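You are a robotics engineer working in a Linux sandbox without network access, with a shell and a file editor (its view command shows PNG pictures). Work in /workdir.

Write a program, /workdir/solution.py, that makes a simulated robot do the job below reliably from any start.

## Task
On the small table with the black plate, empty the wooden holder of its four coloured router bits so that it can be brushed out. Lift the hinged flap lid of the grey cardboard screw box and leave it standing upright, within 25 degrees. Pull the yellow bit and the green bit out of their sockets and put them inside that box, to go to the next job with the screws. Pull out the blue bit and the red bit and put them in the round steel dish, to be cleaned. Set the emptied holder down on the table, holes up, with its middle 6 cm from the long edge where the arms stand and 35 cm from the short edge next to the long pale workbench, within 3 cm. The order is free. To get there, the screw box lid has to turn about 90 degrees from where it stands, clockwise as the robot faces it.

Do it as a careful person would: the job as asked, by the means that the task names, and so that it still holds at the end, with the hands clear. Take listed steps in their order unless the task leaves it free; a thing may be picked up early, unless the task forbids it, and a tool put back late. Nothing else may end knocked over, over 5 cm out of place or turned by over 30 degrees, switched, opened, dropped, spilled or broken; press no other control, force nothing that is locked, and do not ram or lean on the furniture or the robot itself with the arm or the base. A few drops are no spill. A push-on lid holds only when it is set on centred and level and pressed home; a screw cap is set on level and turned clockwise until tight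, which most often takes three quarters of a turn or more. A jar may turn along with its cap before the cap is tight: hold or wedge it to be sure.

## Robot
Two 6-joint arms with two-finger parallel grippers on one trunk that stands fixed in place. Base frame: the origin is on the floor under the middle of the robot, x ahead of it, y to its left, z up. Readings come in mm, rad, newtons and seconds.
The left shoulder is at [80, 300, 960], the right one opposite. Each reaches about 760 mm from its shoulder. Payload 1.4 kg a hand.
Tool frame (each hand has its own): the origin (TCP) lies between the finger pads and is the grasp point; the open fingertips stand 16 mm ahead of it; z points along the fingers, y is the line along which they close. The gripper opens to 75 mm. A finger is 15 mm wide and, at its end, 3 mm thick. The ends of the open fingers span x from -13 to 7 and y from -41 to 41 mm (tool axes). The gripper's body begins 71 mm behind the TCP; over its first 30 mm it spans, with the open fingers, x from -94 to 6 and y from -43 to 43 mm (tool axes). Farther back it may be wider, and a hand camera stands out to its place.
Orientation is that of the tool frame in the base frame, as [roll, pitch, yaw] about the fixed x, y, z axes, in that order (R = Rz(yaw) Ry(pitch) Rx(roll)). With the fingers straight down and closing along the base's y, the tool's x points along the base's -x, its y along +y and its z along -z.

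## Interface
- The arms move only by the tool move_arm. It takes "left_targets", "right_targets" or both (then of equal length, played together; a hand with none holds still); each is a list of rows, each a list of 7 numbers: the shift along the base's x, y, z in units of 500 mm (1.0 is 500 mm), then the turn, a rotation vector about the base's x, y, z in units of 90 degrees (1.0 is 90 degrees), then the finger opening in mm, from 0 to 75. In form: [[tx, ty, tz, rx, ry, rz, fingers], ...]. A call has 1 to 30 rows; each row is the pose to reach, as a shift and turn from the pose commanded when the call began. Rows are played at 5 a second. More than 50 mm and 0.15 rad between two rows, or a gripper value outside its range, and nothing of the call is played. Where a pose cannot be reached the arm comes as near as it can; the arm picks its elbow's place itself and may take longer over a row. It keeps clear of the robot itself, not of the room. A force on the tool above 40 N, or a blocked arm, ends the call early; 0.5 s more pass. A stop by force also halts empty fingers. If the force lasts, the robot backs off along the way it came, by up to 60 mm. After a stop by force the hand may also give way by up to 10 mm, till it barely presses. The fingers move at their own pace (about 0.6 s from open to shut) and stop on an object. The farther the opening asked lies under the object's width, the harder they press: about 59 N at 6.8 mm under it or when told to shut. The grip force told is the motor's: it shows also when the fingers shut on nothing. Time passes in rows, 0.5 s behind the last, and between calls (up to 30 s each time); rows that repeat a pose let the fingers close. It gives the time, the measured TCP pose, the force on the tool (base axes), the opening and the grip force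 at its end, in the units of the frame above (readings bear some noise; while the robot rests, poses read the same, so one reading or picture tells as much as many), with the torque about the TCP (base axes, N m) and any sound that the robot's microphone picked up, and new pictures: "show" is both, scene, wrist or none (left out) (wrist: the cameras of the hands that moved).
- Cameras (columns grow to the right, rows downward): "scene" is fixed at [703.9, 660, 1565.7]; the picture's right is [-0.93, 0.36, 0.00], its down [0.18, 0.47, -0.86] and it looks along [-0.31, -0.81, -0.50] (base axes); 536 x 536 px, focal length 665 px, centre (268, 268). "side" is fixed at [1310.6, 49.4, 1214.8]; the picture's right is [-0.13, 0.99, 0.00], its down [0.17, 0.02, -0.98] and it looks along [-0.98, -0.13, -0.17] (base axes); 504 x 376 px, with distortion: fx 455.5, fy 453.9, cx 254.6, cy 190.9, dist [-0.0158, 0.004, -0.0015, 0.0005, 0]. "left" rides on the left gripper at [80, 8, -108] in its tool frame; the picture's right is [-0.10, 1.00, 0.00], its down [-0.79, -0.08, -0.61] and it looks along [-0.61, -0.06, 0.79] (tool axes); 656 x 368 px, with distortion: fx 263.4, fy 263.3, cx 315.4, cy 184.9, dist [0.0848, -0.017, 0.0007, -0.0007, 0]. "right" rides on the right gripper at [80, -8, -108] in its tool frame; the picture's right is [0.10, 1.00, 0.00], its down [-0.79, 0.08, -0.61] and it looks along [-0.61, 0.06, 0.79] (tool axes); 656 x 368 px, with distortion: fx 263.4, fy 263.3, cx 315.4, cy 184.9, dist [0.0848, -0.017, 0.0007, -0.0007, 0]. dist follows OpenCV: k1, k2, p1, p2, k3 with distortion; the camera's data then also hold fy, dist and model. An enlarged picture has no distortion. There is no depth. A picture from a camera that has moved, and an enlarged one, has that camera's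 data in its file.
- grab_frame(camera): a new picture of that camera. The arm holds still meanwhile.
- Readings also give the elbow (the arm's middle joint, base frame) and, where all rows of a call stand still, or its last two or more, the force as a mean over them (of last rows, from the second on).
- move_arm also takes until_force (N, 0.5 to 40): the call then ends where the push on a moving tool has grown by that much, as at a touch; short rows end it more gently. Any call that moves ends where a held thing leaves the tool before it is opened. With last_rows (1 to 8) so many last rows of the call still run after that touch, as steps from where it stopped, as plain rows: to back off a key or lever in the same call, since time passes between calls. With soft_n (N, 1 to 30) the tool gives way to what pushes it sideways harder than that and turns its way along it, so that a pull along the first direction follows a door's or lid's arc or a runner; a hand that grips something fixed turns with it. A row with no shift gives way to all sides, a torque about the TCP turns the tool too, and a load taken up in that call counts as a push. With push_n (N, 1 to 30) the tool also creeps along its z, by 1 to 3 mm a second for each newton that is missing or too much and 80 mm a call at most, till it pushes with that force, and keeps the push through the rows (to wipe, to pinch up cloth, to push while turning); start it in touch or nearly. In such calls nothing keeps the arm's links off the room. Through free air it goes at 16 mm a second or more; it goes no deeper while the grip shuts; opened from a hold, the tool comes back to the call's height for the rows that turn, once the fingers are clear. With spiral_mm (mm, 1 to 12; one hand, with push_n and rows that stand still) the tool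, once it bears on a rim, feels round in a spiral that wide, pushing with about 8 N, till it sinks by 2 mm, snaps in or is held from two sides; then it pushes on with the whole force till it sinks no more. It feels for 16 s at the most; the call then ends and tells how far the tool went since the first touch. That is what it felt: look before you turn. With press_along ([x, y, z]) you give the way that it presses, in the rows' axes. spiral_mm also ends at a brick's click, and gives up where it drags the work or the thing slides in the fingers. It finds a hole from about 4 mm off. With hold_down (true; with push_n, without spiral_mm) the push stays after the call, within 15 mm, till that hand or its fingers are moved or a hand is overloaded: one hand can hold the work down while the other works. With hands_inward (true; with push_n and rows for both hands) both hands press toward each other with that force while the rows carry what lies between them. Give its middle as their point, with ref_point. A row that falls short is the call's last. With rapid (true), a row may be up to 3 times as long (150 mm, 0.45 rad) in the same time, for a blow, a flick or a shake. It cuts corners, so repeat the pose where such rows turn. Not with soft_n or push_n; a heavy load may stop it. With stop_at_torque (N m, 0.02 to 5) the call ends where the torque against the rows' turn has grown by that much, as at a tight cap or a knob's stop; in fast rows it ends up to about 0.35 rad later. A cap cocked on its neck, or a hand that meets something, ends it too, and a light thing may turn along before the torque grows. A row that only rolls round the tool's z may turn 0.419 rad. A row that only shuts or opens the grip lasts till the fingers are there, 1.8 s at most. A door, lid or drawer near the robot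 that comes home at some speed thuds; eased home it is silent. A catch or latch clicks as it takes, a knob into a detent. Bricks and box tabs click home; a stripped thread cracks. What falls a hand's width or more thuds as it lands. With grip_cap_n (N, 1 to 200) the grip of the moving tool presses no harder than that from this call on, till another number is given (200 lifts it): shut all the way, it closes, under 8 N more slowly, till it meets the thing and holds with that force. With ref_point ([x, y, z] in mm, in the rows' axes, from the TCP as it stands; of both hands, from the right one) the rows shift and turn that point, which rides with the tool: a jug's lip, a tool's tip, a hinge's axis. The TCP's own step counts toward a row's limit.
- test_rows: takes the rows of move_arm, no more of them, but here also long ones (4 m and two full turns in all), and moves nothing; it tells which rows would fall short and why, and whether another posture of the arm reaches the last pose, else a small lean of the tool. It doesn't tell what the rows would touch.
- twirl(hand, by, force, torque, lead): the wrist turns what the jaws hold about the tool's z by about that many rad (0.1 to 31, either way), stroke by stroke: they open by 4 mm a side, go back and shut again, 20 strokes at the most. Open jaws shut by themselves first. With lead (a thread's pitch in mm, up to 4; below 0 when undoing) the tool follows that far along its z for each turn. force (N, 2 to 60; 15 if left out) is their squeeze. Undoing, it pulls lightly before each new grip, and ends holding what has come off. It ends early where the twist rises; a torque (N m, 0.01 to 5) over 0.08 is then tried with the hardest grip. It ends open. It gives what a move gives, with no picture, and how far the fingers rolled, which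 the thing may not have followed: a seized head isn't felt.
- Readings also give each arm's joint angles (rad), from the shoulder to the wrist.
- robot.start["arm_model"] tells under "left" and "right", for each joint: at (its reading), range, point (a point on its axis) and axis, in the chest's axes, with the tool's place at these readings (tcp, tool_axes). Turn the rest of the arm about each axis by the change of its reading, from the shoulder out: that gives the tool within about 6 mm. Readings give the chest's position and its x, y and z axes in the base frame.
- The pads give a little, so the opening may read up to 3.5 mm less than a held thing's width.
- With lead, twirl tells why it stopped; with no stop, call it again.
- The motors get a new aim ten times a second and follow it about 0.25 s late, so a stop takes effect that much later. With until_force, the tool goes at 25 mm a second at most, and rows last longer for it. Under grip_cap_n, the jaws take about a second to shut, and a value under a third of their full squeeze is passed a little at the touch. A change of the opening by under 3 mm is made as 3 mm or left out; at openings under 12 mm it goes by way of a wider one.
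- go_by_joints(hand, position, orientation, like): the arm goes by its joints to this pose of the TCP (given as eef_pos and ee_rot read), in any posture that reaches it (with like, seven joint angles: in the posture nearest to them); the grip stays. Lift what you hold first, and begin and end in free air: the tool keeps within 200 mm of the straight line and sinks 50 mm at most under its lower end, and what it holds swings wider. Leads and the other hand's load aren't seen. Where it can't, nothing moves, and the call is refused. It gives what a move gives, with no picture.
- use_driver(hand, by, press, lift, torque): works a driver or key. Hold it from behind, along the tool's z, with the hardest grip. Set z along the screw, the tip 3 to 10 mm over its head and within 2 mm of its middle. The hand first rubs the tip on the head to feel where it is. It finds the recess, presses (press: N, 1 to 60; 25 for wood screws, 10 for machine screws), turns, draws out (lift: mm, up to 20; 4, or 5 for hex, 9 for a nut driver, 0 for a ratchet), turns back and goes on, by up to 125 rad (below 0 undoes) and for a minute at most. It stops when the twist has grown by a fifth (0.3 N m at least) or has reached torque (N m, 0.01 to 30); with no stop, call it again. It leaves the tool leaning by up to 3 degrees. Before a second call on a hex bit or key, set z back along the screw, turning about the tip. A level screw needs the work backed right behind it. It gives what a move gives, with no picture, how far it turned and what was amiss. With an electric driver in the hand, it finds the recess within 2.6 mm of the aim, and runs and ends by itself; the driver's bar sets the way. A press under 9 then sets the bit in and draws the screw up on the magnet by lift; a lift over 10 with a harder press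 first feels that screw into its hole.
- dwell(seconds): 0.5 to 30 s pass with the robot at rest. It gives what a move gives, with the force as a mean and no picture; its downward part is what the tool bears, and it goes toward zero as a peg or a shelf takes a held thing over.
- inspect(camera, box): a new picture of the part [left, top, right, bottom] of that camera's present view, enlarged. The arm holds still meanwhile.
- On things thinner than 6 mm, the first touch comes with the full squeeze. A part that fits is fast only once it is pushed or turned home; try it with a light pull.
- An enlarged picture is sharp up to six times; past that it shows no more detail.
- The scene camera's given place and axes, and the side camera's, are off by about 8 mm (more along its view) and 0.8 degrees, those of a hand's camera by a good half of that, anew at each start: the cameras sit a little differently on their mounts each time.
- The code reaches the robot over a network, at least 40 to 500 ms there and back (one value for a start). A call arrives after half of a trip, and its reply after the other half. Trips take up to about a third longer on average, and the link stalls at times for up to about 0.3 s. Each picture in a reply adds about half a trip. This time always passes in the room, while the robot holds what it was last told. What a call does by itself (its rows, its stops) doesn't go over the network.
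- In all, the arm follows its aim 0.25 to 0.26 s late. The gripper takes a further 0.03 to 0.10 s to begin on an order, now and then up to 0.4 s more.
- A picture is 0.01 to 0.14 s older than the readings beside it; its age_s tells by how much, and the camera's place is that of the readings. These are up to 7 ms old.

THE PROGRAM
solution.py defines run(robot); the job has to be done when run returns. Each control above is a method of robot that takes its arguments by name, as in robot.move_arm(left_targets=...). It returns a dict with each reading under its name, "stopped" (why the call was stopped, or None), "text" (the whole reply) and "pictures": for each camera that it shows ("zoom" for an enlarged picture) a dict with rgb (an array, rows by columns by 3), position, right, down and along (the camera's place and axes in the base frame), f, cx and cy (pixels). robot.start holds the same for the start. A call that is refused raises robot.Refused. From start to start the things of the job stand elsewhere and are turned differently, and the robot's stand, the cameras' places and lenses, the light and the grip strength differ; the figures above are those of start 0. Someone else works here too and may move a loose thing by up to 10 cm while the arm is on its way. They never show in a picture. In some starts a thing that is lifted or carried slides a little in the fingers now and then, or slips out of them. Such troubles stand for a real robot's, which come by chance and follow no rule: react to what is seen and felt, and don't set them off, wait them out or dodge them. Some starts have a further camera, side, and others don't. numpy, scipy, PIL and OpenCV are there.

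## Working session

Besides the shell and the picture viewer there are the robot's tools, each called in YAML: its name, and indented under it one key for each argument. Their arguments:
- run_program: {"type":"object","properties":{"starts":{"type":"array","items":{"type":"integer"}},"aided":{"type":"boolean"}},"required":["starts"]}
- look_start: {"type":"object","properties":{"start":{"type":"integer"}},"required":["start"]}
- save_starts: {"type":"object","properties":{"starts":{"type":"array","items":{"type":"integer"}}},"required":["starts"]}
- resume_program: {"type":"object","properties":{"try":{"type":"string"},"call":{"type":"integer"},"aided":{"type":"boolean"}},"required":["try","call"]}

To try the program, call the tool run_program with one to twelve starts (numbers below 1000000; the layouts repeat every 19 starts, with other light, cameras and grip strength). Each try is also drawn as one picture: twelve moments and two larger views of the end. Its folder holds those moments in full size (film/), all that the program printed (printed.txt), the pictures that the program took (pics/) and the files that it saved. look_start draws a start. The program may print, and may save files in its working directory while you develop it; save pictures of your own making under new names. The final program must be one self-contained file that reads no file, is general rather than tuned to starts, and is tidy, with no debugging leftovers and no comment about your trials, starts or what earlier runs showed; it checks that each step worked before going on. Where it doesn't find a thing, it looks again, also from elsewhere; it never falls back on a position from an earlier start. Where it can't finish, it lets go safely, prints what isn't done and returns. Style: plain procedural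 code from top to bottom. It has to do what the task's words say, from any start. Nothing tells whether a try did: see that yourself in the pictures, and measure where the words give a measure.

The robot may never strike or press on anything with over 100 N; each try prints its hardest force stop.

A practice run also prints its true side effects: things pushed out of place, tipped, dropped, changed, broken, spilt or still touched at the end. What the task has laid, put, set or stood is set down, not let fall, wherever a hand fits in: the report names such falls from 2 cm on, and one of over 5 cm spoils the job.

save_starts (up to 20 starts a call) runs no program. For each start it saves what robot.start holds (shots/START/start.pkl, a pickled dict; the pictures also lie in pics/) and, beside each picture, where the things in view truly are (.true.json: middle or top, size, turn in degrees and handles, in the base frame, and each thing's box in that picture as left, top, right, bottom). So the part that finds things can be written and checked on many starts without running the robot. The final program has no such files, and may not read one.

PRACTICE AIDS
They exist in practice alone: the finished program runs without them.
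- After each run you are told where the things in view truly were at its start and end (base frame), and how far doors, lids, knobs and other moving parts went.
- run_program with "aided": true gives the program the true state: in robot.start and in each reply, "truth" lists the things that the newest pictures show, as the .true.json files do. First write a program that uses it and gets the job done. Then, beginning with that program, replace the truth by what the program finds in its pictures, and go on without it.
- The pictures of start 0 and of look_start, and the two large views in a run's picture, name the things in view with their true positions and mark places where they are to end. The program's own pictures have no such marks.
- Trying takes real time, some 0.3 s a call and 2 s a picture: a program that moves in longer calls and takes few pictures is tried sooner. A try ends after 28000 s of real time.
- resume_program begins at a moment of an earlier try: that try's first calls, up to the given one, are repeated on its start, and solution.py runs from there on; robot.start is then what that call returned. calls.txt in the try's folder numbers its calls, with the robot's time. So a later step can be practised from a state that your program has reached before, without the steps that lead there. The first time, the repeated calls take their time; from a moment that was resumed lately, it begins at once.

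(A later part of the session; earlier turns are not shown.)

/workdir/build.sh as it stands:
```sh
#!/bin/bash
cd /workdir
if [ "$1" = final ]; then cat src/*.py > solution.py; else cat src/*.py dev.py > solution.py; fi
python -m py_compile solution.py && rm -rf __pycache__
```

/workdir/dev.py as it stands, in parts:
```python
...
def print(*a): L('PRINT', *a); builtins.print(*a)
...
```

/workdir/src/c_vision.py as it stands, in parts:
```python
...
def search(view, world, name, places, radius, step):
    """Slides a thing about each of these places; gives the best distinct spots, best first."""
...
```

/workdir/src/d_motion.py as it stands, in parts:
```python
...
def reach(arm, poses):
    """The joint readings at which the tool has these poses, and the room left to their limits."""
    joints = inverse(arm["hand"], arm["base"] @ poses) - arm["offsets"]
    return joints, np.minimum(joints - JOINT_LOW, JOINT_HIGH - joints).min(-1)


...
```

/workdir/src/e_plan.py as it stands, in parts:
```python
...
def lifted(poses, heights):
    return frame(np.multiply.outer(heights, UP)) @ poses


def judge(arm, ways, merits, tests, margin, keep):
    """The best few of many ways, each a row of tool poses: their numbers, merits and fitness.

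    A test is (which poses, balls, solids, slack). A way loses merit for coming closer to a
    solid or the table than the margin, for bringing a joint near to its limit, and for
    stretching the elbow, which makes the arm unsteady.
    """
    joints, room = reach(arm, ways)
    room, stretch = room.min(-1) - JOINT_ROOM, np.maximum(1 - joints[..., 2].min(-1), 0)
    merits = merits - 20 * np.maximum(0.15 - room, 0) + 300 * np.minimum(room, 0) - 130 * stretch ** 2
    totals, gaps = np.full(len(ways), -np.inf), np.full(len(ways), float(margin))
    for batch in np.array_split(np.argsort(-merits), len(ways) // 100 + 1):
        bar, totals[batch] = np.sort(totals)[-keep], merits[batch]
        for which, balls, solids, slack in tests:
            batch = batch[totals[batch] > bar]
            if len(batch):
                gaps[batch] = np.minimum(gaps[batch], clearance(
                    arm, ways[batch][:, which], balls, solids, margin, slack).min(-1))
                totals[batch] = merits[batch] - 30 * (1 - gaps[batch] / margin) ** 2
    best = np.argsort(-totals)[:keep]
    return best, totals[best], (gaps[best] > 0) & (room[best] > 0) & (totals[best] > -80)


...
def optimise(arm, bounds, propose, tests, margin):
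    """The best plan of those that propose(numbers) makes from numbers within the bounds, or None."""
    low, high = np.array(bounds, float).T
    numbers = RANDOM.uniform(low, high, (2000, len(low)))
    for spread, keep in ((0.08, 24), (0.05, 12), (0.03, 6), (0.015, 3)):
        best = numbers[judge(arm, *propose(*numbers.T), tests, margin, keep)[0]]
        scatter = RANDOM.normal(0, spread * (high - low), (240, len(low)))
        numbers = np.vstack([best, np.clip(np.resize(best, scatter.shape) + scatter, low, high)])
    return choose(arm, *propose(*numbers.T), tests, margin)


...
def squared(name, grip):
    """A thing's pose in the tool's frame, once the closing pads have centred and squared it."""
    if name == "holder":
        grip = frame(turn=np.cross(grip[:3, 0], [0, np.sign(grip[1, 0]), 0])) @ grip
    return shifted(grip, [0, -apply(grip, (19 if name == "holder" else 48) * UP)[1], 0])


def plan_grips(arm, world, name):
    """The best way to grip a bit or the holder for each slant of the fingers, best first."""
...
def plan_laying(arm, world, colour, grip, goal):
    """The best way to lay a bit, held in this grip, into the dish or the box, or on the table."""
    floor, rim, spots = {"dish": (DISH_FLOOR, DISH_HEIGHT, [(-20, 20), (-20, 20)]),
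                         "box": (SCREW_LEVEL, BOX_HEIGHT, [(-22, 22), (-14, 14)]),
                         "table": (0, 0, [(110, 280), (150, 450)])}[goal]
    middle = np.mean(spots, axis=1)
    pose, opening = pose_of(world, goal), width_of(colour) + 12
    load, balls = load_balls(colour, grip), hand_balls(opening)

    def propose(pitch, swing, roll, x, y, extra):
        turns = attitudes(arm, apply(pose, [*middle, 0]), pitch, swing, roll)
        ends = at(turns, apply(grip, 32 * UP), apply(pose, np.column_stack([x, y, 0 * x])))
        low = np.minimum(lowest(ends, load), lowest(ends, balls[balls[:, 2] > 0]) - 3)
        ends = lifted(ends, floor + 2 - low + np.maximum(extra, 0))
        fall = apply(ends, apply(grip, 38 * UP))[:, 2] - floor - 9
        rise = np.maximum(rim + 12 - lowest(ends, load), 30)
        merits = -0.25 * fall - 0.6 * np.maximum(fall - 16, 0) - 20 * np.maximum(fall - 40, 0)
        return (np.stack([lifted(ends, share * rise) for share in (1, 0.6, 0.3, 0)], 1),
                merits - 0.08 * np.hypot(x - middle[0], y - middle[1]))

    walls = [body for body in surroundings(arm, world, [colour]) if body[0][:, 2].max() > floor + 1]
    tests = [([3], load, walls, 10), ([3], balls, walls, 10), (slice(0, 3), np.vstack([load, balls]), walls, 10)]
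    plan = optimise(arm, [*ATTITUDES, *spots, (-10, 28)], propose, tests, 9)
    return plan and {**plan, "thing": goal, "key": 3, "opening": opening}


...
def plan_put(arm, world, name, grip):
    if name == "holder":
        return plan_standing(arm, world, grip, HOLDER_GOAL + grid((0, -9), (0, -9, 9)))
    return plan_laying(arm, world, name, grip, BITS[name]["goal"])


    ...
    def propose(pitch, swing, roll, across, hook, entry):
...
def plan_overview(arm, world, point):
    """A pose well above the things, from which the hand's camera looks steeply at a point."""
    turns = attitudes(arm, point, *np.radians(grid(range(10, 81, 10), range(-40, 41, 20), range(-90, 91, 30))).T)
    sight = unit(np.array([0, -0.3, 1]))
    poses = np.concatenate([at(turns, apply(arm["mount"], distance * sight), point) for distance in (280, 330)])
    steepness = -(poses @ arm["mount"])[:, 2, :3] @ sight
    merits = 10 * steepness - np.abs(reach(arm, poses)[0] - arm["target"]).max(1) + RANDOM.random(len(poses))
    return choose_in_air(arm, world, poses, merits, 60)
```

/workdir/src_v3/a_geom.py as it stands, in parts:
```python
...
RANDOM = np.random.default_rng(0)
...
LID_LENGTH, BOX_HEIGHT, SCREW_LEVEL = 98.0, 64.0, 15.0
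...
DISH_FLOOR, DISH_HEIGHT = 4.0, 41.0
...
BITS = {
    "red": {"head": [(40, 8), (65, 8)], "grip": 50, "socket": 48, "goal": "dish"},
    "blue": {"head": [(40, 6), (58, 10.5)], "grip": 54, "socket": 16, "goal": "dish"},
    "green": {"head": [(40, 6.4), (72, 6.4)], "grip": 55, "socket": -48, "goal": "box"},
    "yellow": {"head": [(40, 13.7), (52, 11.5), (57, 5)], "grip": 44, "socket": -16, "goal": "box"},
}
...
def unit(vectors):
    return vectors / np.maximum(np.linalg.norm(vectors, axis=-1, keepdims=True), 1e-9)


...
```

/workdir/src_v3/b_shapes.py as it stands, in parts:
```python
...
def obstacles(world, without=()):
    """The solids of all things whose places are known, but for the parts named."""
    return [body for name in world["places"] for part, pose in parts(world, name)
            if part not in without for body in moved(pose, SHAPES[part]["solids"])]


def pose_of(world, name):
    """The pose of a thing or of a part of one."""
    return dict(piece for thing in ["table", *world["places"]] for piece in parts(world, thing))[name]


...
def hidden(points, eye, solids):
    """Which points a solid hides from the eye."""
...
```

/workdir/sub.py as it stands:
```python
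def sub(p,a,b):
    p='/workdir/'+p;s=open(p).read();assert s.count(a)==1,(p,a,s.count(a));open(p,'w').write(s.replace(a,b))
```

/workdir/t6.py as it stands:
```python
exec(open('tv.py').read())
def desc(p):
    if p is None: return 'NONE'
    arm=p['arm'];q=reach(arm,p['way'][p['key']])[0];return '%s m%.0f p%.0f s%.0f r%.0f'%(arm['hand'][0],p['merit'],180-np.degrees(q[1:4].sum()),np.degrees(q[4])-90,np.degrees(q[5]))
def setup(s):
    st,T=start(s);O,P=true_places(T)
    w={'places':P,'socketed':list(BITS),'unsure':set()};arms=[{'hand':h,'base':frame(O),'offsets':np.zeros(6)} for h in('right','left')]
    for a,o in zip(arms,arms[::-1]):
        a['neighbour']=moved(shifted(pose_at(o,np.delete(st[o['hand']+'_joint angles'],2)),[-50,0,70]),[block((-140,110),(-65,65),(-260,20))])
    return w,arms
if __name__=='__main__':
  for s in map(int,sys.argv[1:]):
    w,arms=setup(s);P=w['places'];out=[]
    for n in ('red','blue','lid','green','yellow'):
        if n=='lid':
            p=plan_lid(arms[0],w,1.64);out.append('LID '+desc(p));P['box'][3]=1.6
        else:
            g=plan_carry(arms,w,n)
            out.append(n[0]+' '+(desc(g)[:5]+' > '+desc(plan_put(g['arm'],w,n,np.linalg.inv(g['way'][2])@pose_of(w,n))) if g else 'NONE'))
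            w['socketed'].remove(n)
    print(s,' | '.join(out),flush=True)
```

```bash
cd /workdir && cat > lg.sh <<'EOF'
#!/bin/bash
# usage: lg.sh rundir [width]  -> log without motion and truth lines
grep -v -E '^\s*[0-9.]+ #[0-9]+ +(follow|settle|set_fingers|travel|truth|!! None)' runs/$1/log.txt | sed -E 's/ dish \[.*//; s/ +/ /g; s/surprise//; s/look right at/L/; s/look left at/LL/' | cut -c1-${2:-200}
EOF
./lg.sh 013_start15 150; grep 'truth green' runs/013_start15/log.txt | tail -12
```

```text
 0.0 #2 find_in dish f580 True
 0.0 #4 find_in holder f580 True
 0.0 #6 find_in box f580 True
 0.0 #6 mount [ 67.3 -4.3 -96.6] 0.86
 9.7 #7 mount [ 80.5 5. -111.8] 0.85
 15.5 #10 L [ 73.4 149.3 184.9]  [-5.5 2. -5.1] [-2.2 1. 0.5] bdhlt 0.74: t0.81/131 d0.75/98 h0.71/242 b0.75/165 l0.75/56
 18.8 #12 L [184.3 24.4 185.2]  [-0.2 -0.4 -4.6] [ 0.4 0.5 -0. ] bhlt 0.75: t0.73/45 h0.60/37 b0.78/244 l0.74/100
 18.8 #12 plan_taking right red -1.8 p20 s-43 r-62 1s
 28.6 #15 L [130.4 149.4 92.8]  [0.9 0. 2.9] [-0.8 -0.5 -0.3] dht 0.67: t0.78/158 d0.58/87 h0.60/130
 32.7 #18 L [129.8 161.6 94.4]  [0.2 0.3 0.7] [-0.2 -0.1 0. ] dht 0.65: t0.76/155 d0.60/94 h0.57/119
 32.7 #18 approach right red -1.8 p20 s-44 r-62
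 41.5 #23 L [129.3 187.8 100.8]  [-0.3 -0.2 0.3] [-0.1 -0.1 0.2] dht 0.68: t0.72/132 d0.63/88 h0.67/41
 50.9 #26 L [201.1 266.5 68.5]  [-3.4 1.5 -2.7] [0. 1. 0.6] bdht 0.68: t0.75/32 d0.70/58 h0.65/41 b0.65/32
 53.3 #28 L [241.5 269.8 86.8]  [-2. 2.2 1.2] [ 0.1 -0. 0.1] bdht 0.67: t0.73/35 d0.66/50 h0.71/31 b0.67/51
 53.3 #28 approach right dish -7.5 p42 s17 r101
 60.8 #32 L [243.5 269.2 86.3]  [ 0. -0.8 -1.4] [-0.1 0.1 -0. ] bdhlt 0.70: t0.75/48 d0.65/54 h0.70/25 b0.72/90 l0.62/29
 60.8 #32 in_goal red True
 60.8 #32 plan_taking right blue -1.8 p20 s-55 r-67 1s
 71.3 #35 L [129.9 132.6 97. ]  [1.1 0.8 1.1] [-0.3 -0.5 -0.5] dht 0.65: t0.71/156 d0.60/88 h0.63/89
 75.4 #38 L [131.4 126.6 95. ]  [-0. 0.7 0.5] [ 0. 0.1 -0.1] dht 0.68: t0.73/146 d0.62/88 h0.67/98
 75.4 #38 approach right blue -1.8 p19 s-55 r-67
 82.9 #42 L [130.7 156. 104.9]  [ 1.6 -2.9 0.3] [-0.2 -0.1 -0.2] dht 0.64: t0.71/126 d0.57/92 h0.61/40
 87.9 #44 L [223.3 255.9 107.6]  [-1.8 1.1 -1.9] [-0.2 0.1 0.1] dht 0.69: t0.72/127 d0.68/50 h0.66/31
 93.7 #49 L [236.9 270.5 87.2]  [ 1.3 -0.8 0.2] [-0.2 0. -0. ] dt 0.67: t0.68/119 d0.70/49
 93.7 #49 approach right dish -6.1 p42 s-14 r-90
 101.2 #53 L [238.7 271.8 91. ]  [-0.1 0.3 -0.4] [-0.1 0. -0. ] dt 0.69: t0.69/123 d0.72/60
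 101.2 #53 in_goal blue True
 101.2 #53 plan_taking right green -2.2 p28 s-64 r-59 3s
 101.2 #53 plan_taking right green -2.2 p28 s-64 r-59 3s
 116.1 #55 L [122.8 44.5 84. ]  [1.1 0.5 0.4] [ 0.2 -0.1 -0.2] bdhlt 0.66: t0.77/146 d0.51/92 h0.67/170 b0.61/79 l0.64/38
 120.2 #58 L [123.4 58.5 87.2]  [ 0.3 -0.6 -0.1] [-0. -0. -0.3] bdhlt 0.67: t0.77/141 d0.58/81 h0.69/162 b0.58/69 l0.64/34
 120.2 #58 approach right green -2.2 p29 s-63 r-58
 129.8 #64 L [128.6 95.7 105.5]  [-0.8 0.6 -0.4] [-0. -0. -0.3] dht 0.71: t0.80/129 d0.62/74 h0.66/50
 136.8 #66 L [322.6 -27.2 100.5]  [ 0.1 2.1 -0. ] [ 0.4 -0.3 0.5] b 0.60: b0.64/42
 139.8 #68 L [379.9 -37.4 70.7]  [0. 0. 0.] [0. 0. 0.] FAILED 0.00: 
 139.8 #68 approach right box -15.8 p87 s-44 r76
 155.4 #74 L [189.6 42.8 208.6]  [-0.4 -2.9 -0.6] [ 0.5 0.4 -0.2] bhlt 0.71: t0.73/48 h0.66/43 b0.72/154 l0.61/66
 155.4 #74 fit_lid True 91.3 true 92.2
 162.2 #76 L [270.5 8.3 100.7]  [ 0.2 -0.6 0.9] [-0.2 0.1 0.7] bdt 0.61: t0.60/49 d0.66/90 b0.59/96 l0.46/44
 165.9 #78 L [324.9 56.7 133.5]  [ 0.5 -3.8 0.8] [-0.2 0.3 -0.7] blt 0.64: t0.67/27 b0.65/64 l0.58/43
 165.9 #78 approach right box -17.0 p61 s-41 r-17
 173.8 #82 L [323.5 61.3 133.1]  [-0.5 0.1 -0.5] [ 0.1 0.3 -0.2] blt 0.65: t0.69/28 b0.66/64 l0.58/43
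 173.8 #82 in_goal green False
 179.4 #84 L [203. -8.4 187. ]  [-1.3 0.3 -2.3] [ 0.5 -0.5 -0.1] bdht 0.75: t0.80/76 d0.72/58 h0.73/79 b0.78/150
 179.4 #84 in_socket green False
 179.4 #84 in_goal green True
 179.4 #84 plan_taking right yellow -4.0 p53 s22 r19 2s
 187.5 #86 L [ 80.1 128.2 86.6]  [-0.7 -0.2 2.5] [-0.1 0.3 0.4] bdhlt 0.69: t0.71/106 d0.62/92 h0.68/152 b0.74/164 l0.63/51
 191.6 #89 L [ 93. 131.9 82.5]  [-1.4 2.1 0.2] [-0. 0.1 0.3] bdhlt 0.69: t0.73/99 d0.63/92 h0.67/145 b0.73/171 l0.67/57
 191.6 #89 approach right yellow -4.0 p53 s23 r20
 202.8 #96 L [125.9 128.5 94.7]  [ 1.5 0.7 -1. ] [-0. -0. 0.] bdhlt 0.70: t0.74/78 d0.62/89 h0.69/71 b0.74/145 l0.66/37
 208.1 #98 L [250.7 -8.9 85.2]  [ 0.4 -3.3 -0.9] [0.4 0.4 0.2] bdt 0.63: t0.63/90 d0.65/89 b0.64/130
 212.6 #100 L [338.2 64.9 122.6]  [3.4 0.8 1.5] [-0.3 0. -0. ] bl 0.63: b0.65/71 l0.56/44
 212.6 #100 approach right box -17.9 p62 s-34 r-20
 220.4 #104 L [337.1 65.2 124.6]  [-0.8 3.7 -1.4] [0.3 0.3 0.7] bl 0.63: b0.65/69 l0.57/43
 220.4 #104 in_goal yellow False
 228.5 #107 L [177.7 115. 172.5]  [-1.2 -0. 1.4] [-0.2 -0.4 -0.4] bdhlt 0.74: t0.76/55 d0.70/34 h0.74/46 b0.76/216 l0.68/94
 228.5 #107 in_socket yellow False
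 228.5 #107 in_goal yellow False
 228.5 #107 find_in yellow f263 False
 230.9 #109 L [206.9 148. 142.4]  [ 1. -0.7 0. ] [-0.1 -0. 0.1] bhlt 0.70: t0.71/48 h0.76/63 b0.70/189 l0.65/94
 230.9 #109 in_socket yellow False
 230.9 #109 in_goal yellow False
 230.9 #109 find_in yellow f263 False
 234.4 #111 L [ 69.6 109.7 178.5]  [-1.5 0.5 -0.7] [-0.1 -0.2 0. ] bdht 0.72: t0.76/170 d0.72/67 h0.69/121 b0.67/39
 234.4 #111 in_socket yellow False
 234.4 #111 in_goal yellow False
 234.4 #111 find_in yellow f263 False
 238.0 #113 L [149.2 280.1 153.2]  [1.7 0.5 1.2] [-0.3 0. -0.1] dht 0.78: t0.88/95 d0.76/83 h0.72/59
 238.0 #113 in_socket yellow False
 238.0 #113 in_goal yellow False
 238.0 #113 find_in yellow f263 False
 241.2 #115 L [ 38.4 238.8 208.5]  [-0.9 1.2 -3.1] [-0. -0.3 -0.2] dht 0.73: t0.78/161 d0.72/59 h0.67/56
 241.2 #115 in_socket yellow False
 241.2 #115 in_goal yellow False
 241.2 #115 find_in yellow f263 False
 244.6 #117 L [214.9 315.9 133. ]  [-2.9 2.4 1.6] [-0.3 -0.6 -0. ] dt 0.67: t0.67/116 d0.70/42
 244.6 #117 in_socket yellow False
 244.6 #117 in_goal yellow False
 244.6 #117 find_in yellow f263 False
 247.6 #119 L [ 92. 371.4 151. ]  [ 2. -0.2 -0.2] [-0. 0.2 -0.2] t 0.79: t0.81/105
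 247.6 #119 in_socket yellow False
 247.6 #119 in_goal yellow False
 247.6 #119 find_in yellow f263 False
 247.6 #120 find_in yellow f580 False
 247.6 #120 PRINT the yellow bit was let go in the box and is nowhere else to be seen
 247.6 #120 plan_taking right holder -1.0 p13 s-30 r-65 0s
 252.9 #122 L [124.4 114. 65.1]  [0.4 0.7 1.8] [-0.2 -0.2 -0. ] dht 0.74: t0.80/156 d0.64/48 h0.70/88
 257.8 #125 L [127.6 119.9 63.8]  [ 0.3 -1.3 0.3] [-0.2 -0. -0.2] dht 0.74: t0.83/171 d0.52/59 h0.72/95
 257.8 #125 approach right holder -1.0 p13 s-30 r-66
 269.3 #132 L [126.2 142.8 66. ]  [-1.3 2.8 -0.4] [-0. -0.3 0.3] dt 0.70: t0.74/92 d0.66/54
 272.7 #134 L [ 50.5 320.5 60.2]  [ 0.5 1.3 -0.5] [-0.6 0.1 -0.4] dt 0.63: t0.71/75 d0.52/29
 275.0 #136 L [ 58.8 343.2 54. ]  [ 1.7 -0.8 0.4] [-0. -0.1 -0. ] t 0.68: t0.71/78
 275.0 #136 approach right table -1.7 p29 s-16 r-24
 282.5 #140 L [ 61.3 348.6 57.3]  [-1. 1.2 0.9] [-0.3 0. -0. ] ht 0.73: t0.78/108 h0.70/79
 286.9 #142 L [160. 68.3 257.3]  [-2.2 -0.4 -2.4] [ 0.5 -0.2 0.5] bdlt 0.76: t0.82/169 d0.78/105 b0.73/240 l0.61/105
 286.9 #142 fit_lid True 92.3 true 92.3
 291.2 #144 L [-19.5 283.5 222.5]  [ 2.7 3.3 -0.3] [-0.1 0.2 0.2] ht 0.75: t0.80/141 h0.71/137
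 299.2 #146 PRINT all done
 155.4 #73    truth green [189.  61. 207.] yaw -174.0 tilt 86 now None
 162.2 #75    truth green [270.  13.  83.] yaw -64.0 tilt 3 now None
 162.2 #76    truth green [270.  12.  83.] yaw -64.0 tilt 3 now None
 165.9 #77    truth green [325.  61. 116.] yaw -65.0 tilt 3 now None
 169.6 #79    truth green [324.  64.  54.] yaw -64.0 tilt 3 now None
 171.4 #80    truth green [312.  50.  47.] yaw -57.0 tilt 34 now None
 208.1 #97    truth green [312.  50.  47.] yaw -56.0 tilt 34 now None
 218.0 #102    truth green [313.  50.  46.] yaw -57.0 tilt 33 now None
 220.4 #103    truth green [313.  50.  46.] yaw -58.0 tilt 33 now None
 224.9 #105    truth green [313.  50.  46.] yaw -59.0 tilt 33 now None
 257.8 #124    truth green [313.  50.  46.] yaw -60.0 tilt 33 now None
 269.3 #131    truth green [313.  50.  45.] yaw -60.0 tilt 33 now None
```

View /workdir/runs/013_start15/film.png

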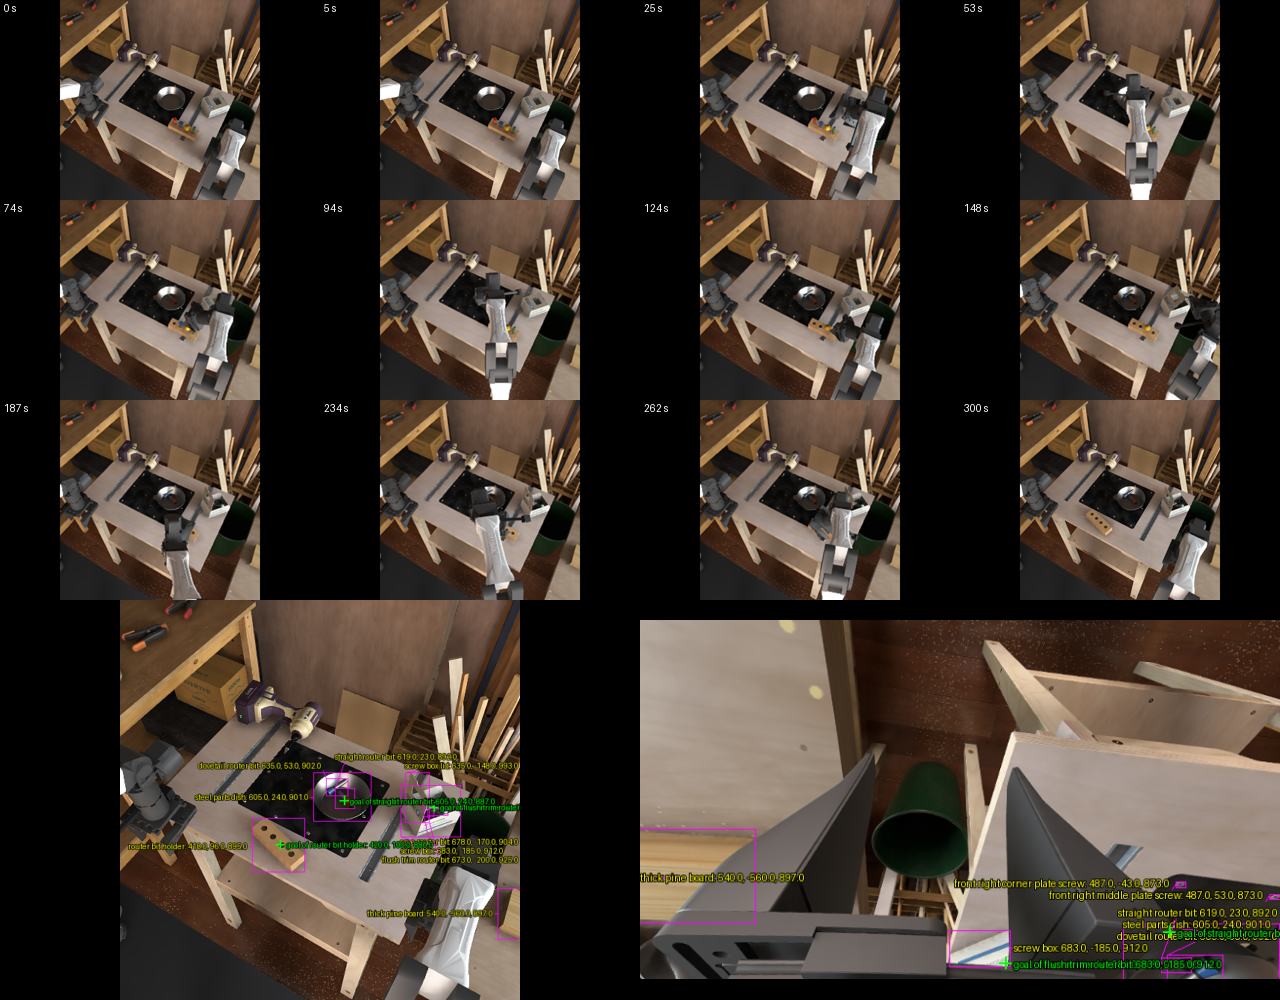

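```bash
cd /workdir && python - <<'EOF'
from sub import sub
sub('src/e_plan.py','''    """The best way to lay a bit, held in this grip, into the dish or the box, or on the table."""
    floor, rim, spots = {"dish": (DISH_FLOOR, DISH_HEIGHT, [(-20, 20), (-20, 20)]),
                         "box": (SCREW_LEVEL, BOX_HEIGHT, [(-22, 22), (-14, 14)]),
                         "table": (0, 0, [(110, 280), (150, 450)])}[goal]
    middle = np.mean(spots, axis=1)
''','''    """The best way to lay a bit, held in this grip, into the dish or the box, or on the table.

    It is let go as low as the hand allows, and leaning to a side where it has room to lie down.
    """
    floor, rim, spots = {"dish": (DISH_FLOOR, DISH_HEIGHT, [(-20, 20), (-20, 20)]),
                         "box": (SCREW_LEVEL, BOX_HEIGHT, [(-32, 32), (-18, 18)]),
                         "table": (0, 0, [(110, 280), (150, 450)])}[goal]
    middle, length = np.mean(spots, axis=1), BITS[colour]["head"][-1][0]
''')
sub('src/e_plan.py','''        return (np.stack([lifted(ends, share * rise) for share in (1, 0.6, 0.3, 0)], 1),
                merits - 0.08 * np.hypot(x - middle[0], y - middle[1]))
''','''        lean, foot = np.moveaxis((np.linalg.inv(pose) @ ends @ grip)[:, :2, 2:], -1, 0)
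        overhang = np.abs(foot + length * unit(lean) - middle) - np.ptp(spots, axis=1) / 2 - 19
        merits -= 0.4 * overhang.clip(0, 30).max(1) + 60 * np.maximum(0.3 - np.linalg.norm(lean, axis=1), 0)
        return (np.stack([lifted(ends, share * rise) for share in (1, 0.6, 0.3, 0)], 1),
                merits - 0.05 * np.hypot(x - middle[0], y - middle[1]))
''')
sub('src/e_plan.py','''    merits = 10 * steepness - np.abs(reach(arm, poses)[0] - arm["target"]).max(1) + RANDOM.random(len(poses))
''','''    blind = hidden(np.tile(point, (len(poses), 1)), (poses @ arm["mount"])[:, :3, 3], obstacles(world))
    effort = np.abs(reach(arm, poses)[0] - arm["target"]).max(1)
    merits = 10 * steepness - 5 * blind - effort + RANDOM.random(len(poses))
''')
sub('t20.py',"4))\n","4))+' t%.0f'%np.degrees(np.arccos((p['way'][3]@grip)[2,2]))\n")
EOF
export OMP_NUM_THREADS=1 OPENBLAS_NUM_THREADS=1; python t20.py 0 1 2 3 4 5 6 7 8 9 > o1.txt & python t20.py 10 11 12 13 14 15 16 17 18 > o2.txt; wait; cat o1.txt o2.txt | sed -E 's#/[0-9.]+##g; s/\| LID[^|]*//; s/\| SHANK[^|]*//; s/\| h .*//'
```

```text
0 r r-3 s65>-4 f16 t60 | b r-2 s55>-6 f17 t58 | g r-1 s35>-4 f16 t60 | y r-4 s55>-8 f19 t53 
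1 r r-3 s65>-4 f14 t63 | b r-2 s55>-5 f17 t58 | g r-2 s45>-16 f28 t29 | y r-3 s15>ONE 
2 r r-2 s45>-9 f20 t52 | b r-2 s25>-11 f23 t44 | g r-1 s35>-4 f16 t60 | y r-4 s55>-6 f18 t58 
3 r r-2 s45>-9 f20 t54 | b r-1 s35>-11 f23 t43 | g r-2 s45>-18 f29 t22 | y r-5 s25>-15 f28 t30 
4 r r-2 s45>-12 f23 t44 | b r-2 s25>-11 f24 t41 | g r-1 s35>-4 f16 t60 | y r-4 s55>-7 f18 t56 
5 r l-2 s65>-4 f16 t60 | b r-2 s25>-11 f24 t42 | g r-2 s45>-4 f15 t62 | y r-4 s55>-5 f17 t58 
6 r r-2 s45>-7 f19 t54 | b r-2 s45>-7 f19 t53 | g r-2 s55>-3 f13 t65 | y r-4 s55>-5 f17 t59 
7 r r-2 s45>-10 f21 t48 | b r-2 s25>-10 f22 t46 | g r-1 s35>-6 f16 t60 | y r-4 s55>-11 f24 t43 
8 r l-2 s65>-5 f16 t60 | b r-2 s25>-11 f24 t42 | g r-1 s25>-8 f18 t55 | y r-4 s55>-14 f26 t35 
9 r r-3 s65>-5 f15 t61 | b r-2 s55>-5 f17 t58 | g r-2 s45>-4 f15 t62 | y r-5 s25>-12 f24 t43 
10 r r-1 s25>-10 f22 t48 | b r-2 s45>-9 f19 t54 | g r-1 s35>-5 f16 t59 | y r-3 s15>-10 f21 t50 
11 r l-2 s65>-5 f15 t61 | b r-2 s25>-11 f23 t43 | g r-2 s45>-5 f16 t61 | y r-4 s55>-8 f20 t52 
12 r r-2 s45>-9 f19 t53 | b r-1 s35>-11 f22 t47 | g r-1 s25>-4 f16 t60 | y r-4 s55>-7 f19 t61 
13 r l-2 s65>-4 f12 t67 | b r-2 s25>-11 f24 t42 | g r-2 s65>-6 f17 t57 | y r-4 s55>-11 f23 t45 
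14 r r-2 s45>-12 f22 t47 | b r-2 s25>-11 f23 t43 | g r-2 s65>-16 f29 t24 | y r-4 s55>-21 f30 t16 
15 r r-2 s45>-7 f19 t54 | b r-2 s55>-6 f18 t56 | g r-1 s25>-15 f26 t36 | y r-7 s65>-37 f37 t9 
16 r l-2 s65>-4 f13 t66 | b r-2 s25>-11 f24 t42 | g r-2 s45>-4 f16 t60 | y r-4 s55>-9 f20 t53 
17 r r-2 s45>-14 f26 t35 | b r-2 s25>-11 f24 t42 | g r-1 s35>-4 f16 t60 | y r-4 s55>-7 f18 t55 
18 r r-2 s45>-18 f27 t31 | b r-2 s25>-13 f24 t42 | g r-1 s25>-5 f16 t59 | y r-5 s25>-11 f23 t45 
```

```bash
cd /workdir && cat > t24.py <<'EOF'
exec(open('t20.py').read().split("if __name__=='__main__':\n  for s in map")[0])
for s in map(int,sys.argv[1:]):
    w,arms=setup(s);w['socketed']=['yellow'];w['places']['box'][3]=1.6;arm=arms[0]
    for g in sorted(plan_grips(arm,w,'yellow'),key=lambda g:(np.linalg.inv(g['way'][2])@pose_of(w,'yellow'))[2,2]):
        grip=squared('yellow',np.linalg.inv(g['way'][2])@pose_of(w,'yellow'));out=[];t0=time.time()
        for k in range(5):
            p=plan_put(arm,w,'yellow',grip);out.append(desc(p)[2:]+' t%.0f'%np.degrees(np.arccos((p['way'][3]@grip)[2,2])) if p else 'NONE')
        print(s,'s%.0f m%.0f'%(np.degrees(np.arccos(-grip[2,2])),g['merit']),' | '.join(out),'%.1fs'%((time.time()-t0)/5),flush=True)
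EOF
export OMP_NUM_THREADS=1 OPENBLAS_NUM_THREADS=1; python t24.py 1 > o1.txt & python t24.py 15 > o2.txt; wait; cat o1.txt o2.txt
```

```text
1 s15 m-3 m-22 p70 s31 r-25 t61 | m-20 p68 s33 r-27 t60 | m-19 p67 s27 r-23 t58 | m-22 p68 s34 r-26 t60 | m-21 p61 s14 r-18 t49 0.2s
1 s25 m-5 m-20 p72 s30 r-29 t56 | m-21 p70 s31 r-17 t51 | m-21 p74 s30 r-32 t58 | m-18 p68 s24 r-24 t50 | m-19 p67 s23 r-21 t48 0.1s
1 s35 m-6 m-18 p67 s16 r-22 t39 | m-18 p68 s20 r-22 t41 | m-19 p71 s31 r-31 t50 | m-19 p69 s9 r-17 t38 | m-19 p68 s17 r-25 t41 0.1s
1 s45 m-5 m-21 p68 s16 r-13 t29 | m-19 p71 s24 r-20 t36 | m-18 p68 s1 r-15 t26 | m-19 p68 s14 r-19 t31 | m-20 p68 s26 r-24 t38 0.1s
1 s55 m-4 m-21 p70 s9 r-9 t19 | m-19 p70 s25 r-24 t34 | m-22 p73 s39 r-30 t43 | m-23 p76 s41 r-32 t44 | m-19 p71 s25 r-25 t35 0.1s
1 s65 m-7 m-23 p69 s30 r-26 t35 | m-22 p71 s34 r-32 t41 | m-21 p70 s23 r-27 t34 | m-21 p70 s30 r-21 t30 | m-21 p74 s35 r-30 t39 0.1s
15 s15 m-9 m-23 p55 s-25 r-26 t44 | m-22 p56 s-12 r-26 t43 | m-23 p58 s-14 r-24 t45 | m-27 p55 s-16 r-26 t42 | m-26 p57 s-25 r-25 t46 0.3s
15 s25 m-5 m-25 p56 s-25 r-25 t35 | NONE | m-20 p60 s-16 r-21 t37 | m-25 p59 s-25 r-21 t38 | m-25 p55 s-29 r-26 t35 0.2s
15 s35 m-6 m-19 p62 s-15 r-17 t29 | m-19 p59 s-19 r-22 t27 | m-23 p58 s-15 r-24 t26 | m-26 p57 s-18 r-25 t25 | m-24 p60 s-34 r-19 t30 0.2s
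15 s45 m-5 NONE | m-23 p58 s-23 r-24 t18 | m-18 p63 s-21 r-22 t22 | m-18 p62 s-16 r-22 t21 | m-20 p60 s-30 r-22 t20 0.2s
15 s55 m-4 m-24 p69 s-17 r-16 t17 | m-31 p56 s-15 r-29 t16 | m-27 p62 s-50 r-22 t18 | m-36 p56 s-21 r-28 t13 | m-24 p60 s-25 r-24 t12 0.2s
15 s65 m-7 m-27 p59 s-25 r-32 t16 | m-25 p58 s-19 r-27 t15 | m-25 p60 s-22 r-31 t17 | m-28 p56 s-11 r-24 t16 | m-24 p59 s-18 r-30 t18 0.2s
```

```bash
cd /workdir && python - <<'EOF'
from sub import sub
sub('src/e_plan.py','''    numbers = RANDOM.uniform(low, high, (2000, len(low)))
    for spread, keep in ((0.08, 24), (0.05, 12), (0.03, 6), (0.015, 3)):
        best = numbers[judge(arm, *propose(*numbers.T), tests, margin, keep)[0]]
        scatter = RANDOM.normal(0, spread * (high - low), (240, len(low)))
        numbers = np.vstack([best, np.clip(np.resize(best, scatter.shape) + scatter, low, high)])
''','''    numbers = RANDOM.uniform(low, high, (3000, len(low)))
    for spread, keep in ((0.06, 40), (0.05, 30), (0.04, 24), (0.03, 20), (0.02, 16), (0.01, 12), (0.01, 8)):
        best = numbers[judge(arm, *propose(*numbers.T), tests, margin, keep)[0]]
        one, other = best[RANDOM.integers(0, keep, (2, 300))]
        scatter = RANDOM.normal(0, spread * (high - low), one.shape) + 0.5 * (one - other) * RANDOM.random((300, 1))
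        numbers = np.vstack([best, np.clip(np.resize(best, scatter.shape) + scatter, low, high)])
''')
sub('src/e_plan.py','''    merits = merits - 20 * np.maximum(0.15 - room, 0) + 300 * np.minimum(room, 0) - 130 * stretch ** 2
''','''    merits = merits - 20 * np.maximum(0.15 - room, 0) - 130 * stretch ** 2 + (300 * room - 30) * (room < 0)
''')
sub('src/e_plan.py','''merits[batch] - 30 * (1 - gaps[batch] / margin) ** 2
''','''merits[batch] - 30 * (1 - gaps[batch] / margin) ** 2 - 30 * (gaps[batch] < 0)
''')
EOF
export OMP_NUM_THREADS=1 OPENBLAS_NUM_THREADS=1; python t24.py 1 > o1.txt & python t24.py 15 > o2.txt; wait; cat o1.txt o2.txt | sed -E 's/ p[0-9]+ s-?[0-9]+ r-?[0-9]+//g'; python t20.py 0 1 2 3 4 5 6 7 8 9 > o1.txt & python t20.py 10 11 12 13 14 15 16 17 18 > o2.txt; wait; cat o1.txt o2.txt | sed -E 's#/[0-9.]+##g; s/ f[0-9]+ t[0-9]+//g'
```

```text
1 s15 m-3 m-20 t61 | m-20 t55 | m-19 t57 | m-19 t54 | m-20 t56 0.3s
1 s25 m-5 m-18 t52 | m-18 t49 | m-20 t57 | m-18 t50 | m-18 t50 0.3s
1 s35 m-6 m-18 t43 | m-18 t45 | m-18 t44 | m-19 t40 | m-18 t42 0.2s
1 s45 m-5 m-17 t36 | m-17 t38 | m-19 t39 | m-17 t30 | m-18 t42 0.2s
1 s55 m-4 m-19 t34 | m-19 t37 | m-19 t35 | m-19 t39 | m-18 t36 0.2s
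1 s65 m-7 m-20 t39 | m-19 t37 | m-19 t37 | m-20 t34 | m-19 t34 0.2s
15 s15 m-9 m-22 t45 | m-21 t45 | m-25 t45 | m-22 t45 | m-24 t47 0.4s
15 s25 m-5 m-21 t38 | m-18 t36 | m-22 t37 | m-21 t36 | m-19 t36 0.4s
15 s35 m-6 m-24 t28 | m-19 t27 | m-18 t28 | m-20 t28 | m-18 t28 0.4s
15 s45 m-5 m-19 t20 | m-18 t21 | m-18 t22 | m-18 t21 | m-18 t21 0.4s
15 s55 m-4 m-21 t16 | m-21 t16 | m-20 t17 | m-21 t18 | m-28 t18 0.4s
15 s65 m-7 m-24 t17 | m-21 t18 | m-22 t15 | m-30 t13 | m-27 t17 0.3s
0 r r-3 s65>-4 | b r-2 s55>-5 | LID r-1 | g r-1 s25>-5 | y r-4 s55>-7 | h r-1 s20>-1 10s
1 r r-3 s65>-4 | b r-2 s55>-5 | LID r-8 | g r-1 s25>-15 | y r-3 s15>-19 | h r-1 s20>-1 10s
2 r r-2 s45>-10 | b r-2 s45>-10 | LID r-1 | g r-1 s25>-4 | y r-4 s55>-5 | h r-1 s30>-2 9s
3 r r-2 s45>-9 | b r-2 s45>-10 | LID NONE | SHANK g r-2 s65>-10 | g r-1 s25>-15 | y r-5 s25>-15 | h r-8 s50>0 19s
4 r r-2 s45>-10 | b r-1 s35>-11 | LID r-1 | g r-1 s25>-4 | y r-4 s55>-6 | h r-1 s30>-2 9s
5 r l-2 s65>-4 | b r-2 s25>-11 | LID r-0 | g r-1 s25>-4 | y r-4 s55>-5 | h r-1 s30>-2 8s
6 r r-2 s45>-7 | b r-2 s55>-6 | LID r-2 | g r-1 s25>-4 | y r-4 s55>-4 | h r-1 s30>-2 7s
7 r r-2 s45>-9 | b r-1 s35>-10 | LID r-1 | g r-2 s65>-4 | y r-4 s55>-10 | h r-1 s40>-2 9s
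8 r l-2 s65>-4 | b r-2 s25>-11 | LID r-4 | g r-1 s25>-7 | y r-4 s55>-13 | h r-1 s30>-2 10s
9 r r-3 s65>-4 | b r-2 s55>-5 | LID r-2 | g r-1 s35>-4 | y r-5 s25>-12 | h r-6 s20>-2 8s
10 r r-1 s25>-9 | b r-2 s55>-9 | LID r-0 | g r-1 s35>-4 | y r-3 s15>-9 | h r-1 s20>-1 11s
11 r l-2 s65>-4 | b r-2 s25>-11 | LID r-0 | g r-2 s45>-4 | y r-4 s55>-8 | h r-1 s30>-2 10s
12 r r-2 s45>-11 | b r-1 s35>-11 | LID r-0 | g r-1 s35>-4 | y r-4 s55>-5 | h r-1 s30>-2 8s
13 r r-2 s45>-11 | b r-2 s55>-12 | LID r-2 | g r-2 s65>-6 | y r-4 s55>-11 | h r-1 s30>-2 9s
14 r r-2 s45>-10 | b r-2 s25>-11 | LID l-36 | SHANK g r-2 s55>-4 | g r-2 s45>-16 | y r-5 s25>-16 | h r-1 s30>-2 16s
15 r r-2 s45>-7 | b r-2 s55>-6 | LID NONE | SHANK g r-2 s65>-11 | g r-1 s25>-15 | y r-6 s35>-18 | h r-1 s30>-2 22s
16 r l-2 s65>-3 | b r-2 s25>-11 | LID r-1 | g r-1 s25>-5 | y r-4 s55>-7 | h r-1 s30>-2 10s
17 r r-2 s45>-14 | b r-2 s25>-11 | LID r-0 | g r-1 s25>-4 | y r-4 s55>-6 | h r-1 s30>-2 8s
18 r l-2 s65>-6 | b r-2 s25>-13 | LID r-1 | g r-1 s25>-4 | y r-4 s55>-7 | h r-1 s30>-2 10s
```

```bash
cd /workdir && ./build.sh && cat > ev.py <<'EOF'
"""Events of runs: prints, doubts, slides and jumps of box, dish and holder."""
import sys,re,glob,numpy as np
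for d in sorted(glob.glob('runs/%s_start*'%sys.argv[1]),key=lambda d:int(d.split('start')[1])):
    out=[];last={};loaded=False
    for l in open(d+'/log.txt'):
        m=re.match(r'\s*([\d.]+) #(\d+)\s+(.*)',l)
        if not m:
            out.append(l.strip());continue
        n,t=m[2],re.sub(r'\s+',' ',m[3])
        if t.startswith('truth'):
            k=t.split()[1];p=np.array(re.search(r'\[(.*?)\]',t)[1].split(),float)
            if k in('box','dish','holder') and k in last and 3<np.linalg.norm(p-last[k]) and (k!='holder' or max(p[2],last[k][2])<17): out.append('#%s %s moved %s'%(n,k,(p-last[k]).round()))
            last[k]=p
        elif t.startswith('PRINT') and 'all done' not in t: out.append('#%s %s'%(n,t[6:110]))
        elif t.startswith('find_grip'):
            v=np.array(re.search(r'\[(.*?)\]',t)[1].split(),float)
            if np.linalg.norm(v)>5: out.append('#%s %s'%(n,t))
        elif t.startswith('look') and 'FAILED' in t: out.append('#%s lookFAIL'%n)
        elif t.startswith('look') and '?' in t and int(n)>13: out.append('#%s %s'%(n,re.search(r'\?\S+',t)[0]))
        elif t.startswith('find_in') and int(n)>8: out.append('#%s %s'%(n,' '.join(t.split()[:4])))
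    print(d[5:],'; '.join(out)[:int(sys.argv[2]) if len(sys.argv)>2 else 700])
EOF
python ev.py 013
```

```text
013_start9 #117 find_grip holder [-3.9 -0. 4.6] [0. 0. 0.]
013_start14 
013_start15 #68 lookFAIL; #107 find_in yellow f263 False; #109 find_in yellow f263 False; #111 find_in yellow f263 False; #113 find_in yellow f263 False; #115 find_in yellow f263 False; #117 find_in yellow f263 False; #119 find_in yellow f263 False; #120 find_in yellow f580 False; #120 the yellow bit was let go in the box and is nowhere else to be seen
```

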